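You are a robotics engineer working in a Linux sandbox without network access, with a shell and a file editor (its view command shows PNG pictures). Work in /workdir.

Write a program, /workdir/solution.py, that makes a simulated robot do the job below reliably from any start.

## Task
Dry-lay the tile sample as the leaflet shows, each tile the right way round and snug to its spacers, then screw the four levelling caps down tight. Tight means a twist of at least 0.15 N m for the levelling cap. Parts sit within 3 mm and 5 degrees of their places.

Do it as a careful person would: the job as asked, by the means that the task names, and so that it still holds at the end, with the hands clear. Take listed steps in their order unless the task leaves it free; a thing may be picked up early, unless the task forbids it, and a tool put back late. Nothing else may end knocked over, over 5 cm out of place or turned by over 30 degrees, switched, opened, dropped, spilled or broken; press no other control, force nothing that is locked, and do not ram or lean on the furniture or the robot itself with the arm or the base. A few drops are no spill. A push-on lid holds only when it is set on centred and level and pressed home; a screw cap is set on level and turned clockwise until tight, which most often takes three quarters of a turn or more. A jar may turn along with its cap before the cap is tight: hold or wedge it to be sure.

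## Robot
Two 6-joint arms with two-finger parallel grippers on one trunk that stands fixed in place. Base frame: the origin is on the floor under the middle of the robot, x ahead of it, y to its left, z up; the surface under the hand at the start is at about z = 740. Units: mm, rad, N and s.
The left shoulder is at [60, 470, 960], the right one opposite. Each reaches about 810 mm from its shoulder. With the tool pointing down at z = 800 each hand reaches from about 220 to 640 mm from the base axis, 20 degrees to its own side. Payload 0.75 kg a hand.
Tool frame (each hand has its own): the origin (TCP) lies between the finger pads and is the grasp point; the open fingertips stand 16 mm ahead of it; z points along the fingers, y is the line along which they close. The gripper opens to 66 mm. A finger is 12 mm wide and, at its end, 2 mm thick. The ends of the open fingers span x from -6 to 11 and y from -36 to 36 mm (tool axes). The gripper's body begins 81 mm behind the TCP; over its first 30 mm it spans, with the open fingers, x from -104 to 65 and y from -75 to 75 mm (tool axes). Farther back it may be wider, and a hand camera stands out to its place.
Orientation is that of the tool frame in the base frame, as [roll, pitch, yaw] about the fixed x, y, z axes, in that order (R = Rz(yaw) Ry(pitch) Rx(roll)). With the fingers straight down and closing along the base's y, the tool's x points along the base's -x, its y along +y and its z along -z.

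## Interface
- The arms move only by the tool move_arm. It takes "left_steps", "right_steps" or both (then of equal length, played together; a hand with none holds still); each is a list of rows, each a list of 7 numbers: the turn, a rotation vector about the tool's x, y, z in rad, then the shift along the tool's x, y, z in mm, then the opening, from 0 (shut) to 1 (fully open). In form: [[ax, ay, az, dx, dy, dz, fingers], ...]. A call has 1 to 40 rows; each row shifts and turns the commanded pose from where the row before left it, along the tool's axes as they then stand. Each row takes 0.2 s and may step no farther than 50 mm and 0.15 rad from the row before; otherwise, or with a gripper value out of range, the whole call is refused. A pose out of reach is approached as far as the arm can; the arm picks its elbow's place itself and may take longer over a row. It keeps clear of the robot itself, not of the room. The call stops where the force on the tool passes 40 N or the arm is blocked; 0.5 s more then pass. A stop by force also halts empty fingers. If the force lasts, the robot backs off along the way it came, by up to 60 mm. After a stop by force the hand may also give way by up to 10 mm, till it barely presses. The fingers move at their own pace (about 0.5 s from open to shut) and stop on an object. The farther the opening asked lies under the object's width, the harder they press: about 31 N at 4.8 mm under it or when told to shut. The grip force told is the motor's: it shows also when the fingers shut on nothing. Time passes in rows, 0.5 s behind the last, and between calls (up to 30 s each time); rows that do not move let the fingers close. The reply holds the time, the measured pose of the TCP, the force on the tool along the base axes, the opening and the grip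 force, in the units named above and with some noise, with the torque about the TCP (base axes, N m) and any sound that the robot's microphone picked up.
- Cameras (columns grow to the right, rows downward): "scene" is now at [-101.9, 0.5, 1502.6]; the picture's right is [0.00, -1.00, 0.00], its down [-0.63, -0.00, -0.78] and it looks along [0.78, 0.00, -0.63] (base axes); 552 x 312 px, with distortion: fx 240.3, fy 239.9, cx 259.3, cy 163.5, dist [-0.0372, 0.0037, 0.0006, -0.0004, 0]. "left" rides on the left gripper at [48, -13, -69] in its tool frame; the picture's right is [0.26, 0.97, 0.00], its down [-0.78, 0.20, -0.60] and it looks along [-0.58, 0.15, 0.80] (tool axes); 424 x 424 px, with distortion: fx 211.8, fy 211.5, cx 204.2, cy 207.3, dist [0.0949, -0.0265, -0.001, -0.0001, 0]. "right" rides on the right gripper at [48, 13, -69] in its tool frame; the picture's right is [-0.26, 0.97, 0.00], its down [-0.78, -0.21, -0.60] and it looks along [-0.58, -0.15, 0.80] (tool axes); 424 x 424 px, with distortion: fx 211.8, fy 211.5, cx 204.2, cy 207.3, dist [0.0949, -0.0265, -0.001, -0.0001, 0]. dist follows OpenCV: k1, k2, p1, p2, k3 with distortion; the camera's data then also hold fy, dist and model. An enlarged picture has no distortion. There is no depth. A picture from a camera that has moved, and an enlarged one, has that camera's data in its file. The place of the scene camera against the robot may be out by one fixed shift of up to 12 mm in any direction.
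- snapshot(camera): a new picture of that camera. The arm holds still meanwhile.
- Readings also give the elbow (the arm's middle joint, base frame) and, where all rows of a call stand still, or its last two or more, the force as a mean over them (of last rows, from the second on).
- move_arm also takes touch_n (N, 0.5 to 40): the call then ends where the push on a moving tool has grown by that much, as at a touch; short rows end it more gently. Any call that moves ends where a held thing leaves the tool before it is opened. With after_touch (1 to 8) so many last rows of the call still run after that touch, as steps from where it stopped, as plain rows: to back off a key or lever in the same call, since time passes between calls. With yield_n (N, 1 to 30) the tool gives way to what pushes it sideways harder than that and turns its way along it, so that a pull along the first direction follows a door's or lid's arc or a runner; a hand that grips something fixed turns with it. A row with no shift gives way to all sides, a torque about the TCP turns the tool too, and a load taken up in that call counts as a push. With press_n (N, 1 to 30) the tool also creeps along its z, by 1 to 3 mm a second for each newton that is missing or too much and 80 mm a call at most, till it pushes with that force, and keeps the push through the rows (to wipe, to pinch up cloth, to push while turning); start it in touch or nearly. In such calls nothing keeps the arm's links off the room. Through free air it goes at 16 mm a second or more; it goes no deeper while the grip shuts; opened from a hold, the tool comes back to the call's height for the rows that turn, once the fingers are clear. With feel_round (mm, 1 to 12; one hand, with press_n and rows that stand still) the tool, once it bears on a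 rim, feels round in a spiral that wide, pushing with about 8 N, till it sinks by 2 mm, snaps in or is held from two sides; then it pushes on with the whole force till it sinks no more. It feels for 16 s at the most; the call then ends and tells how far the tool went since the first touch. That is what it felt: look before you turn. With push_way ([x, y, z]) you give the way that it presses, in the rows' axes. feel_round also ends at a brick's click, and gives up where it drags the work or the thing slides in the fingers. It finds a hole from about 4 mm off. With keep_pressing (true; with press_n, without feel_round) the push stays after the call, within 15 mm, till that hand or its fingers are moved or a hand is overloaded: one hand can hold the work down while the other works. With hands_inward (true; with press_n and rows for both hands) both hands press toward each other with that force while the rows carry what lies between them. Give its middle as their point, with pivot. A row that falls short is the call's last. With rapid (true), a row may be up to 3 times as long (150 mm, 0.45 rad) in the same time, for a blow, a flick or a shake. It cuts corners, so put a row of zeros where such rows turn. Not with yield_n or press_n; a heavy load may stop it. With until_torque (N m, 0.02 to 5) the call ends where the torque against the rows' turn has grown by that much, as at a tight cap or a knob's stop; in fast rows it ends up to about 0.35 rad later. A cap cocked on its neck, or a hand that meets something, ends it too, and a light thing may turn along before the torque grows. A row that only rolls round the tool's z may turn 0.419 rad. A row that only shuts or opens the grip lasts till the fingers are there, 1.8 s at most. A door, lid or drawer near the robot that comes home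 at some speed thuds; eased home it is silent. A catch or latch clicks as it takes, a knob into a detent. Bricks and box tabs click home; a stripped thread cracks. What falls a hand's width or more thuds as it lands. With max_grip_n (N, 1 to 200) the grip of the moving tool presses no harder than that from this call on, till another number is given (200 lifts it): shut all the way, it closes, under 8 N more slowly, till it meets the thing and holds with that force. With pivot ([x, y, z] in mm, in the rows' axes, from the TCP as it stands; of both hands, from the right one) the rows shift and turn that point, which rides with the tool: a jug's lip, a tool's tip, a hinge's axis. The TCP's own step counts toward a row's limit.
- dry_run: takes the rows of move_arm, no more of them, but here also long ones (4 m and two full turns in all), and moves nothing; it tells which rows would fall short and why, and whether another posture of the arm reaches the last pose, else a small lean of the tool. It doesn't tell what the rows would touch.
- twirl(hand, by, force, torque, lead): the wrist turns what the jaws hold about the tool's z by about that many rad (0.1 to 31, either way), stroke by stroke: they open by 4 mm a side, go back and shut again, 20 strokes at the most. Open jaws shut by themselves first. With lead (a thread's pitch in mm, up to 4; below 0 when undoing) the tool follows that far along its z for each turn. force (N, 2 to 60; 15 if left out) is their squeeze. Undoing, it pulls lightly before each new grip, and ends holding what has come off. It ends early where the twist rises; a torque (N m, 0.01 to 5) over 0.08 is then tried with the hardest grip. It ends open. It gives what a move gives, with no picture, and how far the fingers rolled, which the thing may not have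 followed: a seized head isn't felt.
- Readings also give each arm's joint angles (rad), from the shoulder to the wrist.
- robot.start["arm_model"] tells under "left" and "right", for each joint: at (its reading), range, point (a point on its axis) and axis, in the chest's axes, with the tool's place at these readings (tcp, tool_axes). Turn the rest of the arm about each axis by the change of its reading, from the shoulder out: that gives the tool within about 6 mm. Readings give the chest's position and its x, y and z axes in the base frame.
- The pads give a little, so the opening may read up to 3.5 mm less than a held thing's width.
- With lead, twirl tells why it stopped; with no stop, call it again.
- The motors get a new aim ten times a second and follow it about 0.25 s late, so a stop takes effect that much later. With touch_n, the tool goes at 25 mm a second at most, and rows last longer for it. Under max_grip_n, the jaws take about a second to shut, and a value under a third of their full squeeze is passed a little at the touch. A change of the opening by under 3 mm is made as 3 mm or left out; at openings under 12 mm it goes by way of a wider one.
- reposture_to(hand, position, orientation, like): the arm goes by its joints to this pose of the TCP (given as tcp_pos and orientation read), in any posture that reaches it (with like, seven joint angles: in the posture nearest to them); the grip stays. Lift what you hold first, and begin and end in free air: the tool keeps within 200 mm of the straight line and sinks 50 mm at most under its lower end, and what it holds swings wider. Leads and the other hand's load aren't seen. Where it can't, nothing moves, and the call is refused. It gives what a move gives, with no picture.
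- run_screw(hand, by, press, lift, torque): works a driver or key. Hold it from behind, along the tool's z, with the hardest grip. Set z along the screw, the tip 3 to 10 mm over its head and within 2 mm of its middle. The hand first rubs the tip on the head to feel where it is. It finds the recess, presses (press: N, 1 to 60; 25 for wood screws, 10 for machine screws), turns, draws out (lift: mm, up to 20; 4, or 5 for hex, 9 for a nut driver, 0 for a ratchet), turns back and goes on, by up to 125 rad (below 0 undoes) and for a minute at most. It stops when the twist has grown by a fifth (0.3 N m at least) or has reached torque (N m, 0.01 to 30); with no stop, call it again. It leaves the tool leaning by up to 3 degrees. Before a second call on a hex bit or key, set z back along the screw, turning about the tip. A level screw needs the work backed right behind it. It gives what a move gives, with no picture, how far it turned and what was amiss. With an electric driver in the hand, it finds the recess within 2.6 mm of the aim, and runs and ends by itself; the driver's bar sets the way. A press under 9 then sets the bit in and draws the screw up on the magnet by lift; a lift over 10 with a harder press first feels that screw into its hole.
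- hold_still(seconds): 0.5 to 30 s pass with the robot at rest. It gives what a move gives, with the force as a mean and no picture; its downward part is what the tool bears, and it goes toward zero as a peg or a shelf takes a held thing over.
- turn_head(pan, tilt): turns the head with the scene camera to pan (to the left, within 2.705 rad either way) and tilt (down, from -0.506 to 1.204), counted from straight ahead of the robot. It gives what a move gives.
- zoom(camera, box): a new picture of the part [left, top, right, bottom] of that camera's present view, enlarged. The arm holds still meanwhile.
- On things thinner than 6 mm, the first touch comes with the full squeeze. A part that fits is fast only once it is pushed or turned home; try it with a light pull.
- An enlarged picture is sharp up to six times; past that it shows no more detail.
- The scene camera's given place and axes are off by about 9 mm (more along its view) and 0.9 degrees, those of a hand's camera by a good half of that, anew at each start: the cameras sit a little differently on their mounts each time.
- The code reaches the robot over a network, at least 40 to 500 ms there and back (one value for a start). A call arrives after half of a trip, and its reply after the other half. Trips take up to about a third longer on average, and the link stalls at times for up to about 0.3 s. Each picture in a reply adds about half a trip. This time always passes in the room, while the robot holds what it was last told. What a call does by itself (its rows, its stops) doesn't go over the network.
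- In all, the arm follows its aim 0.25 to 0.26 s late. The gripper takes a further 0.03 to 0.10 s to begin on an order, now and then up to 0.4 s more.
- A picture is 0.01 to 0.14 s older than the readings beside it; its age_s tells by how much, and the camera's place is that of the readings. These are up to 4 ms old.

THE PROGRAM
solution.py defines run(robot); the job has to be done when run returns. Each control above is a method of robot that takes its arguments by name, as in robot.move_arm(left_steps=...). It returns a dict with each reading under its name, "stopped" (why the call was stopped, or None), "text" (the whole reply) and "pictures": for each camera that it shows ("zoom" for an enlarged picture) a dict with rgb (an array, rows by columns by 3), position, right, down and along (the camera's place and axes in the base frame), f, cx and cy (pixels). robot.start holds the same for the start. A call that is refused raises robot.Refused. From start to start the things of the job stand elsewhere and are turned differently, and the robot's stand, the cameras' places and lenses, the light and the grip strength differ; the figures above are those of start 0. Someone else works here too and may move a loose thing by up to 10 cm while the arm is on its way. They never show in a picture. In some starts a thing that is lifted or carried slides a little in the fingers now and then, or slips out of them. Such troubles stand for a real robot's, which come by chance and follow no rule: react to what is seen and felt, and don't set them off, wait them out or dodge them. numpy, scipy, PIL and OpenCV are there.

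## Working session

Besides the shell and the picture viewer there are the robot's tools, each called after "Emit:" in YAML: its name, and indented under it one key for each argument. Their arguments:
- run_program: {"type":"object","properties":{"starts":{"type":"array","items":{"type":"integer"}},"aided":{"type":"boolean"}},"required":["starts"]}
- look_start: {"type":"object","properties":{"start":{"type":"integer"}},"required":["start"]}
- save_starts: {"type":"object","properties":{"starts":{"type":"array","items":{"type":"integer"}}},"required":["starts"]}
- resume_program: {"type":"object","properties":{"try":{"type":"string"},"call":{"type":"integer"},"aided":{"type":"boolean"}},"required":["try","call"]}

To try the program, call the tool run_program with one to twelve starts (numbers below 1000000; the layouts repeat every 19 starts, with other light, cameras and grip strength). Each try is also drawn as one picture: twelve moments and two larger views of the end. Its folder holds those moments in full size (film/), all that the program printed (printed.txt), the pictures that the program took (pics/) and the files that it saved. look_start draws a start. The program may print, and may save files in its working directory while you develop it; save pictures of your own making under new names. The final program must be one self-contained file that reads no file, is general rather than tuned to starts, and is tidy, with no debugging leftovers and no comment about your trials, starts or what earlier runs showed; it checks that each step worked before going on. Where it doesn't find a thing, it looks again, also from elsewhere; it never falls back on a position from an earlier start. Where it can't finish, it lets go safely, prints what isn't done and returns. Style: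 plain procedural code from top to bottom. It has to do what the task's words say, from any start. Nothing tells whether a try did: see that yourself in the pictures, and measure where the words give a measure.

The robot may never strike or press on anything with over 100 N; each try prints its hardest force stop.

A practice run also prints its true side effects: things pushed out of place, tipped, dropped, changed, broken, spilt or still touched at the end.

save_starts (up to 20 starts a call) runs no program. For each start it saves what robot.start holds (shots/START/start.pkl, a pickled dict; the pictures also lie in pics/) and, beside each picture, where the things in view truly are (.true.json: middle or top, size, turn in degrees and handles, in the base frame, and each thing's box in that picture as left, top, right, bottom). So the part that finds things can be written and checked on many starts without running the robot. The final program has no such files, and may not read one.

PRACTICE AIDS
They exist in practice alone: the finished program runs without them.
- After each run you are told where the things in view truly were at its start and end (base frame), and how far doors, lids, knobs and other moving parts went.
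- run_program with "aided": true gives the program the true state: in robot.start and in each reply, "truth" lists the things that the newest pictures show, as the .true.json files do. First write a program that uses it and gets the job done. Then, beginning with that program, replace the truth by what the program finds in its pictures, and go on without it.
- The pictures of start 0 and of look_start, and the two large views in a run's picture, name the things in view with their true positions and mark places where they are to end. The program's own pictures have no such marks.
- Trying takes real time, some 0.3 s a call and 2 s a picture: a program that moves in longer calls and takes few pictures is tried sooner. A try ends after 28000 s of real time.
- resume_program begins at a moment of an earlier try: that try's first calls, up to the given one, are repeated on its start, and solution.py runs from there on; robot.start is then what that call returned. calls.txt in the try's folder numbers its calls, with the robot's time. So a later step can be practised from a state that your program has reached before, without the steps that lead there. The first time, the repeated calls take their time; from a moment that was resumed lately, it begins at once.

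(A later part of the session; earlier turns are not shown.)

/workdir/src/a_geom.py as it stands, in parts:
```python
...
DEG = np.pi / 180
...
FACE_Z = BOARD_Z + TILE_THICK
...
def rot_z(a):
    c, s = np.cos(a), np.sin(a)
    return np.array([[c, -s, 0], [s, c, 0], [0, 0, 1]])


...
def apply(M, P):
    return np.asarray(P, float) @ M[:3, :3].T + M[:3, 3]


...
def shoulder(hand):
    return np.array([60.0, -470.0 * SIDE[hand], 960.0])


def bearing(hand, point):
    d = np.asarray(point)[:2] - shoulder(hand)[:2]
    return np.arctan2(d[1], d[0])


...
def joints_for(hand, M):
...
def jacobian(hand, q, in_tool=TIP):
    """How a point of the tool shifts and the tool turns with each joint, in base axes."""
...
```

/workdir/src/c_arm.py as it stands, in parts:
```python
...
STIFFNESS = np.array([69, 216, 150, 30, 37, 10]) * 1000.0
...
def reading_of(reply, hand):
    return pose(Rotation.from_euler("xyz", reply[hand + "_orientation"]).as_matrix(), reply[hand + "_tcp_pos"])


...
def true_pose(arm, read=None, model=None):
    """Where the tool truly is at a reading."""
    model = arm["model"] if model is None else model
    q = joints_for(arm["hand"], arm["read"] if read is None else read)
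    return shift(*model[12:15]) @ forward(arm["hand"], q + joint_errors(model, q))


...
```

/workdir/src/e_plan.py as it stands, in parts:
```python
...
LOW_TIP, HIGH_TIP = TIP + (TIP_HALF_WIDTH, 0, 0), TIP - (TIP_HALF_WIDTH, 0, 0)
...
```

View /workdir/t.png

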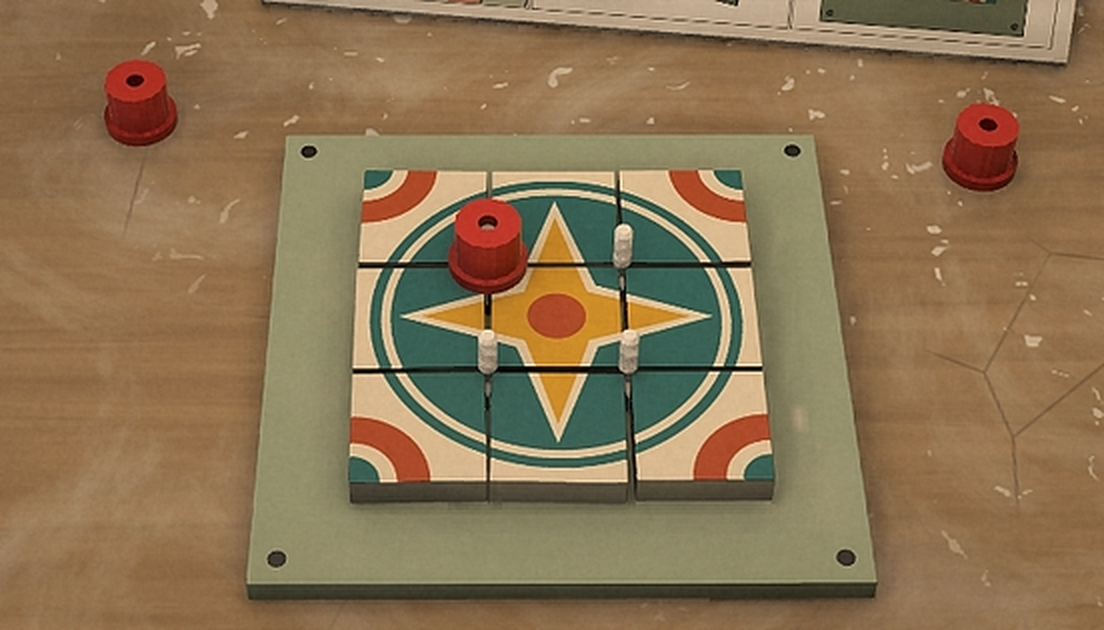

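```bash
cd /workdir && cat > dev/fitfr.py <<'E'
import sys,glob,pickle
exec("".join(open(f).read() for f in sorted(glob.glob('src/[a-h]_*.py'))))
np.set_printoptions(precision=2, suppress=True, linewidth=220)
rows=[]
for run in sys.argv[1:]:
  for d in glob.glob(f'runs/{run}*'):
    L=pickle.load(open(d+'/log.pkl','rb')); job=pickle.load(open(sorted(glob.glob(d+'/cycle*.pkl'),key=lambda f:int(f.split('cycle')[1][:-4]))[-1],'rb'))
    for (h0,a0,r0),(hand,aim,r) in zip(L,L[1:]):
        if h0!=hand or r['stopped'] or r[hand+'_finger_force']>3: continue
        arm=job['arms'][hand]
        M0,M=true_pose(arm,reading_of(r0,hand)),true_pose(arm,reading_of(r,hand))
        p0,p=apply(M0,LOW_TIP),apply(M,LOW_TIP)
        if abs(p[2]-FACE_Z)>2.5 or abs(p0[2]-FACE_Z)>2.5 or r[hand+'_force'][2]<3 or r0[hand+'_force'][2]<3: continue
        B=rot_z(bearing(hand,p)).T; v=B@(p-p0)
        if norm(v[:2])<1.3 or abs(v[0])<0.9: continue
        q=joints_for(hand,reading_of(r,hand)); c=joints_for(hand,aim); q0=joints_for(hand,reading_of(r0,hand))
        F=np.array(r[hand+'_force']); T=np.array(r[hand+'_ft_torque'])*1000
        tau=-jacobian(hand,q,np.zeros(3)).T@np.r_[F,T]
        J=jacobian(hand,q,LOW_TIP)[:3]
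        u=v[:2]/norm(v[:2])
        rows.append(dict(run=d,hand=hand,q=q,lead=c-q,tau=tau,J=B@J,u=u,F=B@F,lean=np.arccos(-M[2,2])/DEG,out=norm(p[:2]-shoulder(hand)[:2]),dq=q-q0,sag=arm['sag']))
pickle.dump(rows,open('dev/rows.pkl','wb')); print(len(rows))
for sign in (1,-1):
  for lo,hi in ((20,27),(27,33),(33,37),(37,40.5),(40.5,45)):
    R=[r for r in rows if r['u'][0]*sign>0.3 and lo<r['lean']<=hi]
    if len(R)<3: continue
    o=[]
    for r in R:
        w=np.r_[0.45*r['u'],-1]; jt=r['J'].T@w
        N5=(r['tau'][4]-65*np.sign(r['dq'][4]))/jt[4]
        Nt=(abs(r['F'][1])-0.4)/abs(r['u'][1])/0.45 if abs(r['u'][1])>0.4 else np.nan
        N=np.nanmean([N5 if sign<0 else np.nan,Nt]) if (sign<0 or Nt==Nt) else np.nan
        o.append([r['out'],r['F'][2],N5,Nt,*((r['tau']-jt*N)/STIFFNESS/DEG)[[1,2,4]],*((r['lead']-jt*N/STIFFNESS)/DEG)[[1,2,4]],*((r['lead']-r['tau']/STIFFNESS)/DEG)[[1,2,4]],*np.sign(r['dq'][[1,2,4]])])
    o=np.array(o); print(sign,lo,len(R),"out,Nr,N5,Nt",np.nanmedian(o[:,:4],0),"fric",np.nanmedian(o[:,4:7],0),"lead0",np.nanmedian(o[:,7:10],0),"+-",np.nanstd(o[:,7:10],0),"sag",np.nanmedian(o[:,10:13],0),o[:,13:].mean(0))
print([ (r['hand'],r['sag']/DEG) for r in rows[::90]])
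E
python3 dev/fitfr.py 025 026 027 028 029 2>&1 | grep -v Warn
```

```text
305
1 20 34 out,Nr,N5,Nt [580.81  17.35 112.95  15.45] fric [-0.05 -0.68 -1.7 ] lead0 [-0.92 -1.43 -0.01] +- [0.55 0.3  0.22] sag [-0.87 -0.62  1.92] [ 1.   -1.    0.59]
1 27 51 out,Nr,N5,Nt [624.09  17.7  -25.63  14.36] fric [ 0.22 -0.36 -1.35] lead0 [-0.79 -1.17 -0.82] +- [0.52 0.63 0.39] sag [-1.07 -0.77  1.08] [ 1.   -0.92  0.25]
1 33 42 out,Nr,N5,Nt [663.53  18.2   -3.52  14.51] fric [ 0.16 -0.28 -1.19] lead0 [-1.03 -1.35 -0.88] +- [0.45 0.34 0.42] sag [-1.14 -0.99  0.54] [ 1.   -0.9   0.48]
1 37 29 out,Nr,N5,Nt [665.74  16.4    2.33  15.2 ] fric [-0.09 -0.58 -1.3 ] lead0 [-1.39 -1.32 -1.3 ] +- [0.63 0.47 0.47] sag [-1.24 -0.8   0.05] [ 0.93 -0.86  0.31]
1 40.5 61 out,Nr,N5,Nt [674.81  17.4    4.36  14.51] fric [ 0.23 -0.25 -1.04] lead0 [-1.07 -1.14 -1.11] +- [0.58 0.45 0.56] sag [-1.25 -0.9  -0.06] [ 1.   -0.97  0.31]
-1 20 5 out,Nr,N5,Nt [619.59  10.6   19.77  10.26] fric [-1.1  -0.36  0.94] lead0 [-2.55 -2.25 -2.86] +- [0.86 0.6  0.78] sag [-1.42 -1.89 -3.21] [-0.6  1.  -0.2]
-1 27 14 out,Nr,N5,Nt [620.5   10.15  19.35  14.03] fric [-1.01 -0.29  0.27] lead0 [-2.91 -2.09 -3.27] +- [0.63 0.61 0.88] sag [-1.73 -1.65 -3.71] [-1.    1.    0.29]
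-1 33 19 out,Nr,N5,Nt [676.53  11.3   20.93  11.69] fric [-1.02 -0.26  0.2 ] lead0 [-2.8  -2.21 -3.16] +- [0.6  0.62 1.07] sag [-1.99 -1.79 -4.17] [-1.    1.    0.26]
-1 37 5 out,Nr,N5,Nt [656.99   7.1   20.31  11.8 ] fric [-1.33 -0.71  0.1 ] lead0 [-3.02 -2.82 -4.19] +- [1.26 1.05 1.14] sag [-1.67 -2.   -4.31] [-1.   1.   0.6]
-1 40.5 19 out,Nr,N5,Nt [698.95  12.5   18.65  18.59] fric [-0.93 -0.26  0.1 ] lead0 [-2.7  -2.52 -3.88] +- [1.2  0.98 1.41] sag [-1.76 -2.04 -4.08] [-0.79  0.68  0.16]
[('left', array([ 0.03, -0.8 , -0.91, -0.01,  0.05,  0.32])), ('right', array([-0.11, -0.91, -0.81,  0.29, -0.23, -0.03])), ('left', array([-0.03, -0.53, -0.68,  0.12,  0.08, -0.09])), ('right', array([-0.01, -0.93, -0.79, -0.21, -0.14,  0.12]))]
```

```bash
cd /workdir && ls && wc -l src/* && cat build.sh dev/r2.py dev/v.sh && cat src/a_geom.py src/b_vision.py
```

```text
build.sh
dev
kd.pkl
list.py
m1.png
m2.png
pics
q1.py
runs
shots
solution.py
src
src_v1
start0
t.png
t1.png
t2.png
t3.png
  156 src/a_geom.py
  266 src/b_vision.py
  318 src/c_arm.py
  273 src/d_look.py
  235 src/e_plan.py
   87 src/f_carry.py
  187 src/g_slide.py
   88 src/h_cap.py
   84 src/z_main.py
 1694 total
#!/bin/bash
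# build.sh [main.py] : dev build
cd /workdir; cat src/[a-z]_*.py dev/devhead.py $1 > solution.py; python3 -c "import ast;ast.parse(open('solution.py').read())"
TRACE = True
ATTEMPTS = 5
_run = run
def run(robot):
    try:
        _run(robot)
    finally:
        print("\n" * 3000)
#!/bin/bash
# v.sh run [pattern] : the main lines of a run's print
f=$(ls -d /workdir/runs/$1*|head -1)/printed.txt
grep -E "^(WORK|survey|press|plan|screw|stopped|edge|corner|cap|passed|Trace|.*Error)|  slide|  post gap${2:+|$2}" $f | cut -c1-${W:-170}
"""Dry-lays the tile sample and screws its four levelling caps down.

Lengths are in mm, angles in rad, poses are 4x4 matrices in the base frame.
"""
import collections
import functools
import itertools

import cv2
import numpy as np
from numpy.linalg import inv, norm
from scipy.ndimage import gaussian_filter1d
from scipy.optimize import least_squares
from scipy.spatial.transform import Rotation

DEG = np.pi / 180
QUARTER = np.pi / 2
UP = np.array([0.0, 0.0, 1.0])

# The kit.
TABLE_Z = 740.0
BOARD_HALF, BOARD_Z = 130.0, 752.0
TILE_HALF, TILE_THICK, PITCH = 29.0, 16.0, 61.0
FACE_Z = BOARD_Z + TILE_THICK
SPACER_ARM, POST_RADIUS, POST_TOP, THREAD_START, THREAD_PITCH = 12.5, 4.1, 23.0, 9.0, 3.0
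CAP_HEIGHT, CAP_RADIUS, FLANGE_RADIUS, FLANGE_HEIGHT, BORE_RADIUS = 28.0, 15.05, 18.0, 5.9, 4.42

# The robot.
SIDE = {"left": -1, "right": 1}
UPPER_ARM, FOREARM, HAND, ELBOW_SET = 305.85, 300.0, 199.8, 0.196
WRIST_REACH = 599.0
FULL_OPEN = 66.0
TIP = np.array([4.4, 0.0, 15.0])
TIP_HALF_WIDTH = 5.0


# ---------------------------------------------------------------- geometry

def rot_x(a):
    c, s = np.cos(a), np.sin(a)
    return np.array([[1, 0, 0], [0, c, -s], [0, s, c]])


def rot_y(a):
    c, s = np.cos(a), np.sin(a)
    return np.array([[c, 0, s], [0, 1, 0], [-s, 0, c]])


def rot_z(a):
    c, s = np.cos(a), np.sin(a)
    return np.array([[c, -s, 0], [s, c, 0], [0, 0, 1]])


def rotvec(R):
    return Rotation.from_matrix(R[:3, :3]).as_rotvec()


def pose(R=np.eye(3), p=(0, 0, 0)):
    M = np.eye(4)
    M[:3, :3], M[:3, 3] = R, p
    return M


def shift(x, y, z):
    return pose(p=(x, y, z))


def flat(x, y, z, yaw=0.0):
    return pose(rot_z(yaw), (x, y, z))


def nudge(v):
    """The pose of a shift v[:3] and a rotation vector v[3:6]."""
    return pose(cv2.Rodrigues(np.array(v[3:6], float))[0], v[:3])


def difference(A, B):
    """The nudge that takes A to B, in A's axes."""
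    D = inv(A) @ B
    return np.r_[D[:3, 3], rotvec(D)]


def apply(M, P):
    return np.asarray(P, float) @ M[:3, :3].T + M[:3, 3]


def wrap(a):
    return (a + np.pi) % (2 * np.pi) - np.pi


def yaw_of(M):
    return np.arctan2(M[1, 0], M[0, 0])


def tilt_of(M):
    return np.arccos(np.clip(M[2, 2], -1, 1))


def leaning(heading, lean):
    """Tool axes with the fingers down, closing level, their tips leaning towards the heading."""
    return rot_z(heading) @ rot_y(-lean) @ np.diag([-1.0, 1.0, -1.0])


def heading_of(M):
    return np.arctan2(-M[0, 1], M[1, 1])


def tool_at(point, R, in_tool=TIP):
    """The tool pose with axes R that puts a point of the tool at a point of the room."""
    return pose(R, np.asarray(point, float) - R @ in_tool)


# ---------------------------------------------------------------- arm kinematics

def shoulder(hand):
    return np.array([60.0, -470.0 * SIDE[hand], 960.0])


def bearing(hand, point):
    d = np.asarray(point)[:2] - shoulder(hand)[:2]
    return np.arctan2(d[1], d[0])


def forward(hand, q):
    s = SIDE[hand]
    upper = rot_z(s * q[0]) @ rot_y(q[1] + ELBOW_SET - QUARTER)
    fore = rot_z(s * q[0]) @ rot_y(q[1] + q[2] - QUARTER)
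    tool = fore @ rot_x(s * q[3]) @ rot_y(q[4]) @ rot_x(s * q[5])
    p = shoulder(hand) + UPPER_ARM * upper[:, 0] + FOREARM * fore[:, 0] + HAND * tool[:, 0]
    return pose(tool @ rot_y(QUARTER), p)


def wrist_of(M):
    return M[:3, 3] - HAND * M[:3, 2]


def joints_for(hand, M):
    s = SIDE[hand]
    w = wrist_of(M) - shoulder(hand)
    d = norm(w)
    bend = np.arccos(np.clip((d * d - UPPER_ARM ** 2 - FOREARM ** 2) / (2 * UPPER_ARM * FOREARM), -1, 1))
    rise = np.arcsin(w[2] / d) + np.arctan2(FOREARM * np.sin(bend), UPPER_ARM + FOREARM * np.cos(bend))
    waist, lift, elbow = np.arctan2(w[1], w[0]), QUARTER - ELBOW_SET - rise, bend + ELBOW_SET
    W = (rot_z(waist) @ rot_y(lift + elbow - QUARTER)).T @ M[:3, :3] @ rot_y(-QUARTER)
    return np.array([s * waist, lift, elbow, s * np.arctan2(W[1, 0], -W[2, 0]),
                     np.arccos(np.clip(W[0, 0], -1, 1)), s * np.arctan2(W[0, 1], W[0, 2])])


def jacobian(hand, q, in_tool=TIP):
    """How a point of the tool shifts and the tool turns with each joint, in base axes."""
    M = forward(hand, q)
    columns = []
    for step in np.eye(6) * 1e-5:
        N = forward(hand, q + step)
        columns.append(np.r_[apply(N, in_tool) - apply(M, in_tool), rotvec(N[:3, :3] @ M[:3, :3].T)])
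    return np.array(columns).T / 1e-5

# ---------------------------------------------------------------- what the parts look like

COLOURS = {"teal": (62, 104, 98), "cream": (212, 188, 156), "yellow": (215, 155, 52), "red": (166, 79, 54),
           "board": (150, 158, 130), "screw": (48, 46, 42), "wood": (140, 108, 78), "side": (70, 76, 58),
           "cap": (195, 48, 42), "cap side": (115, 24, 20), "bore": (50, 12, 10)}
RINGS = ((74.0, "teal", "cream"), (78.25, "cream", "teal"), (83.25, "teal", "cream"))
STARS = ((70.25, 18.08, "cream", "teal"), (60.2, 14.15, "yellow", "cream"))
FANS = ((13.2, "teal", "cream"), (20.28, "cream", "red"), (34.27, "red", "cream"))
DOT_RADIUS, SCREW_AT, SCREW_RADIUS = 13.17, 118.3, 3.8
HOME = {"centre": (0, 0), "edge": (PITCH, 0), "corner": (PITCH, PITCH)}


def log_colour(rgb):
    return np.log(np.asarray(rgb, np.float32) + 8)


def marks(points, tangents, left, right):
    """Rows of point, tangent and log colour step from left to right; no right means 'less red'."""
    step = log_colour(COLOURS[right]) - log_colour(COLOURS[left]) if right else np.array([-0.6, 0.3, 0.3])
    n = len(points)
    return np.c_[points, tangents, np.tile(step, (n, 1)), np.full(n, right is None)]


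def line_marks(a, b, left, right, n):
    a, b = np.array(a, float), np.array(b, float)
    return marks(a + (np.arange(n)[:, None] + 0.5) / n * (b - a), np.tile((b - a) / norm(b - a), (n, 1)), left, right)


def arc_marks(centre, radius, start, end, inside, outside, n):
    a = (start + (end - start) * (np.arange(n) + 0.5) / n) * DEG
    return marks(np.array(centre) + radius * np.c_[np.cos(a), np.sin(a), 0 * a],
                 np.c_[-np.sin(a), np.cos(a), 0 * a], inside, outside)


def moved_marks(M, E):
    return np.c_[apply(M, E[:, :3]), E[:, 3:6] @ M[:3, :3].T, E[:, 6:]]


def star_marks(origin, start, end, n):
    rows = []
    for tip, notch, inside, outside in STARS:
        a, b = (np.array([x - origin, notch * (tip - x) / (tip - notch), 0])
                for x in (max(start, notch + 1.5), min(end, tip - 5)))
        rows += [line_marks(b, a, inside, outside, n), line_marks(a * (1, -1, 1), b * (1, -1, 1), inside, outside, n)]
    return rows


def board_marks():
    rim, low = BOARD_HALF, -TILE_THICK
    quarter = np.vstack(star_marks(0, 0, 27.5, 6) + [
        arc_marks((0, 0, 0), DOT_RADIUS, 0, 90, "red", "yellow", 8),
        arc_marks((SCREW_AT, SCREW_AT, low + 0.35), SCREW_RADIUS, 0, 360, "screw", "board", 10),
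        line_marks((rim, 4 - rim, low), (rim, rim - 4, low), "board", "wood", 22),
        line_marks((rim, 4 - rim, low), (rim, rim - 4, low), "board", "side", 14)])
    return np.vstack([moved_marks(flat(0, 0, 0, k * QUARTER), quarter) for k in range(4)])


# A tile's frame is at the middle of its face; x points out of the pattern, for a corner tile y as well.
MARKS = {
    "centre": board_marks(),
    "edge": np.vstack(star_marks(PITCH, 33.5, 99, 12)
                      + [arc_marks((-PITCH, 0, 0), r, -18.5, 18.5, a, b, 20) for r, a, b in RINGS]),
    "corner": np.vstack([arc_marks((-PITCH, -PITCH, 0), r, 27, 63, a, b, 18) for r, a, b in RINGS]
                        + [arc_marks((TILE_HALF, TILE_HALF, 0), r, 188, 262, a, b, int(0.7 * r)) for r, a, b in FANS]),
}


def cap_marks(seen_from):
    """Edges of a cap, whose frame is at the middle of its top, as seen from a point given in that frame."""
    low, ledge = -CAP_HEIGHT, FLANGE_HEIGHT - CAP_HEIGHT
    side = np.arccos(min(1.0, CAP_RADIUS / max(norm(seen_from[:2]), 1e-6)))
    near = min(side / DEG, 75.0)
    rows = [arc_marks((0, 0, 0), CAP_RADIUS, -near, near, "cap", "cap side", 20),
            arc_marks((0, 0, 0), CAP_RADIUS, 105, 255, "cap", None, 20),
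            arc_marks((0, 0, 0), BORE_RADIUS, 0, 360, "bore", "cap", 16),
            arc_marks((0, 0, low), FLANGE_RADIUS, -near, near, "cap", None, 24),
            arc_marks((0, 0, ledge), FLANGE_RADIUS, -near, near, "cap", "cap side", 20)]
    x, y = CAP_RADIUS * np.cos(side), CAP_RADIUS * np.sin(side)
    rows += [line_marks((x, y, -12), (x, y, -1), "cap", None, 6), line_marks((x, -y, -1), (x, -y, -12), "cap", None, 6)]
    return moved_marks(flat(0, 0, 0, np.arctan2(seen_from[1], seen_from[0])), np.vstack(rows))


def pattern(x, y):
    """The colours of the finished sample at points counted from its middle."""
    rgb = np.empty(x.shape + (3,), np.float32)
    rgb[:] = COLOURS["cream"]
    far, near = np.maximum(abs(x), abs(y)), np.minimum(abs(x), abs(y))
    for r, inside, _ in RINGS[::-1]:
        rgb[np.hypot(x, y) < r] = COLOURS[inside]
    for r, inside, _ in FANS[::-1]:
        rgb[np.hypot(far - PITCH - TILE_HALF, near - PITCH - TILE_HALF) < r] = COLOURS[inside]
    for tip, notch, inside, _ in STARS:
        rgb[near < notch * (tip - far) / (tip - notch)] = COLOURS[inside]
    rgb[np.hypot(x, y) < DOT_RADIUS] = COLOURS["red"]
    return rgb


# ---------------------------------------------------------------- measuring in pictures

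def given_camera(pic):
    u, _, v = np.linalg.svd(np.c_[pic["right"], pic["down"], pic["along"]])
    return pose(u @ v, pic["position"])


def project(pic, P):
    """Pixels of points given in the camera's frame."""
    z = np.maximum(P[..., 2], 1e-3)
    x, y = P[..., 0] / z, P[..., 1] / z
    if pic.get("dist") is not None:
        k1, k2, p1, p2, k3 = pic["dist"]
        r2 = np.minimum(x * x + y * y, 3.0)
        g = 1 + r2 * (k1 + r2 * (k2 + r2 * k3))
        x, y = x * g + 2 * p1 * x * y + p2 * (r2 + 2 * x * x), y * g + p1 * (r2 + 2 * y * y) + 2 * p2 * x * y
    return np.stack([pic["cx"] + pic["f"] * x, pic["cy"] + pic.get("fy", pic["f"]) * y], -1)


def sample(pic, uv, border=cv2.BORDER_REPLICATE):
    uv = np.clip(uv, -1e4, 1e4).astype(np.float32)
    return cv2.remap(pic["rgb"].astype(np.float32), uv[..., 0], uv[..., 1], cv2.INTER_LINEAR, borderMode=border)


def in_sight(pic, P, uv):
    """Which points, given in the camera's frame and as pixels, are in the picture and not behind a finger."""
    rows, columns = pic["rgb"].shape[:2]
    inside = (uv > 3).all(1) & (uv < (columns - 4, rows - 4)).all(1) & (P[:, 2] > 0.55 * norm(P, axis=1))
    if "hidden" in pic:
        u, v = np.round(uv[inside]).astype(int).T
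        inside[inside] = pic["hidden"][v, u] == 0
    return inside


def find_edges(pic, M, E, reach):
    """Seeks each mark of a model at pose M (camera frame) across its edge; gives hit, pixel and normal."""
    P = apply(M, E[:, :3])
    uv = project(pic, P)
    t = project(pic, P + 0.1 * E[:, 3:6] @ M[:3, :3].T) - uv
    t /= norm(t, axis=1, keepdims=True) + 1e-12
    n = np.c_[-t[:, 1], t[:, 0]]
    s = np.arange(-2 * (int(reach) + 4), 2 * (int(reach) + 4) + 1) / 2
    across = uv[:, None] + s[None, :, None] * n[:, None]
    profile = sum(sample(pic, across + k * t[:, None]) for k in (-1, 0, 1)) / 3
    logs = log_colour(profile)
    step = np.zeros_like(logs)
    step[:, 3:-3] = logs[:, 6:] - logs[:, :-6]
    hue_only = E[:, 9] > 0
    step[hue_only] -= step[hue_only].mean(2, keepdims=True)
    size = norm(E[:, 6:9], axis=1)[:, None]
    along = (step * E[:, None, 6:9]).sum(2) / size
    slope = norm(gaussian_filter1d(profile, 1.5, axis=1, order=1), axis=2)
    ok = np.zeros(slope.shape, bool)
    ok[:, 1:-1] = (slope[:, 1:-1] > slope[:, :-2]) & (slope[:, 1:-1] >= slope[:, 2:])
    ok &= (along > np.where(hue_only, 0.7, 0.82)[:, None] * norm(step, axis=2)) & (abs(s) <= reach)
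    ok &= (along > 0.25 * size) & (along < 2.2 * size)
    i = np.arange(len(E))
    j = np.where(ok, np.minimum(along / size, 0.7) - 0.3 * abs(s) / reach, -9).argmax(1).clip(1, len(s) - 2)
    before, peak, after = slope[i, j - 1], slope[i, j], slope[i, j + 1]
    found = uv + (s[j] + 0.25 * (before - after) / np.minimum(before - 2 * peak + after, -1e-6))[:, None] * n
    return ok[i, j] & in_sight(pic, P, found), found, n


def fit_marks(pic, camera, M, E, spread, reaches=(6, 3, 2)):
    """Moves pose M, within its spread, till its marks lie on the picture's edges.

    Gives the pose, which marks were matched, and the pose's covariance.
    """
    spread = np.maximum(np.array(spread, float), 1e-6)
    seen = inv(camera) @ M
    x = np.zeros(6)

    def misses(x, points, found, n):
        return ((project(pic, apply(seen @ nudge(x * spread), points)) - found) * n).sum(1)

    for reach in reaches:
        hit, found, n = find_edges(pic, seen @ nudge(x * spread), E, reach)
        data = E[hit, :3], found[hit], n[hit]
        for scale in (reach / 2, reach / 3, reach / 5, reach / 5):
            e = misses(x, *data)
            J = np.array([misses(x + d, *data) - e for d in np.eye(6) * 1e-3]).T / 1e-3
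            w = 1 / (1 + (e / scale) ** 2) / 0.7 ** 2
            H = J.T @ (J * w[:, None]) + np.eye(6)
            x = x - np.linalg.solve(H, J.T @ (w * e) + x)
    hit[hit] = abs(misses(x, *data)) < 0.8
    return M @ nudge(x * spread), hit, inv(H) * np.outer(spread, spread)


def plan_view(pic, camera, middle, half, scale):
    """The picture as seen from above on the level of 'middle'; rows run along y, columns along x."""
    xs, ys = (middle[k] + scale * np.arange(-int(half[k] / scale), int(half[k] / scale) + 1) for k in (0, 1))
    X, Y = np.meshgrid(xs, ys)
    P = apply(inv(camera), np.dstack([X, Y, np.full(X.shape, middle[2])]))
    return xs, ys, sample(pic, project(pic, P), cv2.BORDER_CONSTANT)


def colour_features(rgb):
    logs = log_colour(rgb)
    return np.dstack([logs[..., 0] - logs[..., 1], logs[..., 1] - logs[..., 2], 0.6 * logs[..., 1]])


def peaks(score, count, gap):
    score = score.copy()
    for _ in range(count):
        i, j = np.unravel_index(score.argmax(), score.shape)
        yield i, j, score[i, j]
        score[max(0, i - gap):i + gap + 1, max(0, j - gap):j + gap + 1] = -9


def tile_candidates(pic, camera, kind, middle, half, yaws, count, scale=1.5):
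    """Likely poses of a tile, by matching its pattern in a plan view."""
    xs, ys, rgb = plan_view(pic, camera, middle, np.add(half, TILE_HALF), scale)
    features = colour_features(rgb)
    lit = rgb.max(2) > 38
    if not lit.any():
        return []
    features[~lit] = features[lit].mean(0)
    features = cv2.GaussianBlur(features, (0, 0), 1.2 / scale)
    k = int(24 / scale)
    X, Y = np.meshgrid(*[scale * np.arange(-k, k + 1)] * 2)
    scores = []
    for yaw in yaws:
        c, s = np.cos(yaw), np.sin(yaw)
        x, y = (np.clip(v, -TILE_HALF, TILE_HALF) for v in (c * X + s * Y, c * Y - s * X))
        template = cv2.GaussianBlur(colour_features(pattern(x + HOME[kind][0], y + HOME[kind][1])), (0, 0), 1.5 / scale)
        scores.append(cv2.matchTemplate(features, template, cv2.TM_CCOEFF_NORMED))
    scores = np.array(scores)
    return [flat(xs[j + k], ys[i + k], middle[2], yaws[scores[:, i, j].argmax()])
            for i, j, value in peaks(scores.max(0), count, k) if value > 0.3]


def cap_candidates(pic, camera, middle, half, count):
    """Likely poses of upright caps, by matching their outline with what is deep red in a plan view."""
    xs, ys, rgb = plan_view(pic, camera, middle, np.add(half, 70), 1.0)
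    red = (colour_features(rgb)[..., 0] > 0.95).astype(np.float32)
    poses = []
    _, labels, stats, centres = cv2.connectedComponentsWithStats(red.astype(np.uint8))
    for label in 1 + np.argsort(-stats[1:, 4])[:count]:
        if stats[label, 4] < 250:
            break
        ray = np.r_[centres[label] + (xs[0], ys[0]), middle[2]] - camera[:3, 3]
        foot = np.clip(ray[:2] * CAP_HEIGHT / (ray[2] - CAP_HEIGHT), -42, 42)
        X, Y = np.meshgrid(*[np.arange(-60.0, 61)] * 2)
        outline = np.hypot(X - foot[0], Y - foot[1]) < FLANGE_RADIUS - 1
        for t in np.linspace(0, 1, 8):
            outline |= np.hypot(X - t * foot[0], Y - t * foot[1]) < CAP_RADIUS
        score = cv2.filter2D((labels == label).astype(np.float32), -1, outline / np.float32(outline.sum()),
                             borderType=cv2.BORDER_CONSTANT)
        n = max(1, int(round(stats[label, 4] / outline.sum())))
        poses += [flat(xs[j], ys[i], middle[2]) for i, j, _ in peaks(score, n, 28)]
    return poses


def marks_of(kind, M, camera):
    return cap_marks(apply(inv(M), camera[:3, 3])) if kind == "cap" else MARKS[kind]


def fit_part(pic, camera, kind, M, spread, reach_mm=6.0):
    """Fits a tile, a cap or the board; gives the pose, the share of its visible marks matched and the covariance."""
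    pixels_per_mm = pic["f"] / max(apply(inv(camera), M[:3, 3])[2], 30.0)
    reach = float(np.clip(reach_mm * pixels_per_mm, 3, 24))
    reaches = [r for r in (reach, reach / 2, reach / 4) if r > 2.5] + [2.5, 2]
    E = marks_of(kind, M, camera)
    M, hit, covariance = fit_marks(pic, camera, M, E, spread, reaches)
    P = apply(inv(camera) @ M, E[:, :3])
    if "dump" in globals(): dump(pic, camera, M, kind, E, hit)  #DEV
    return M, hit.sum() / max(in_sight(pic, P, project(pic, P)).sum(), 0.5 * len(E)), covariance
```

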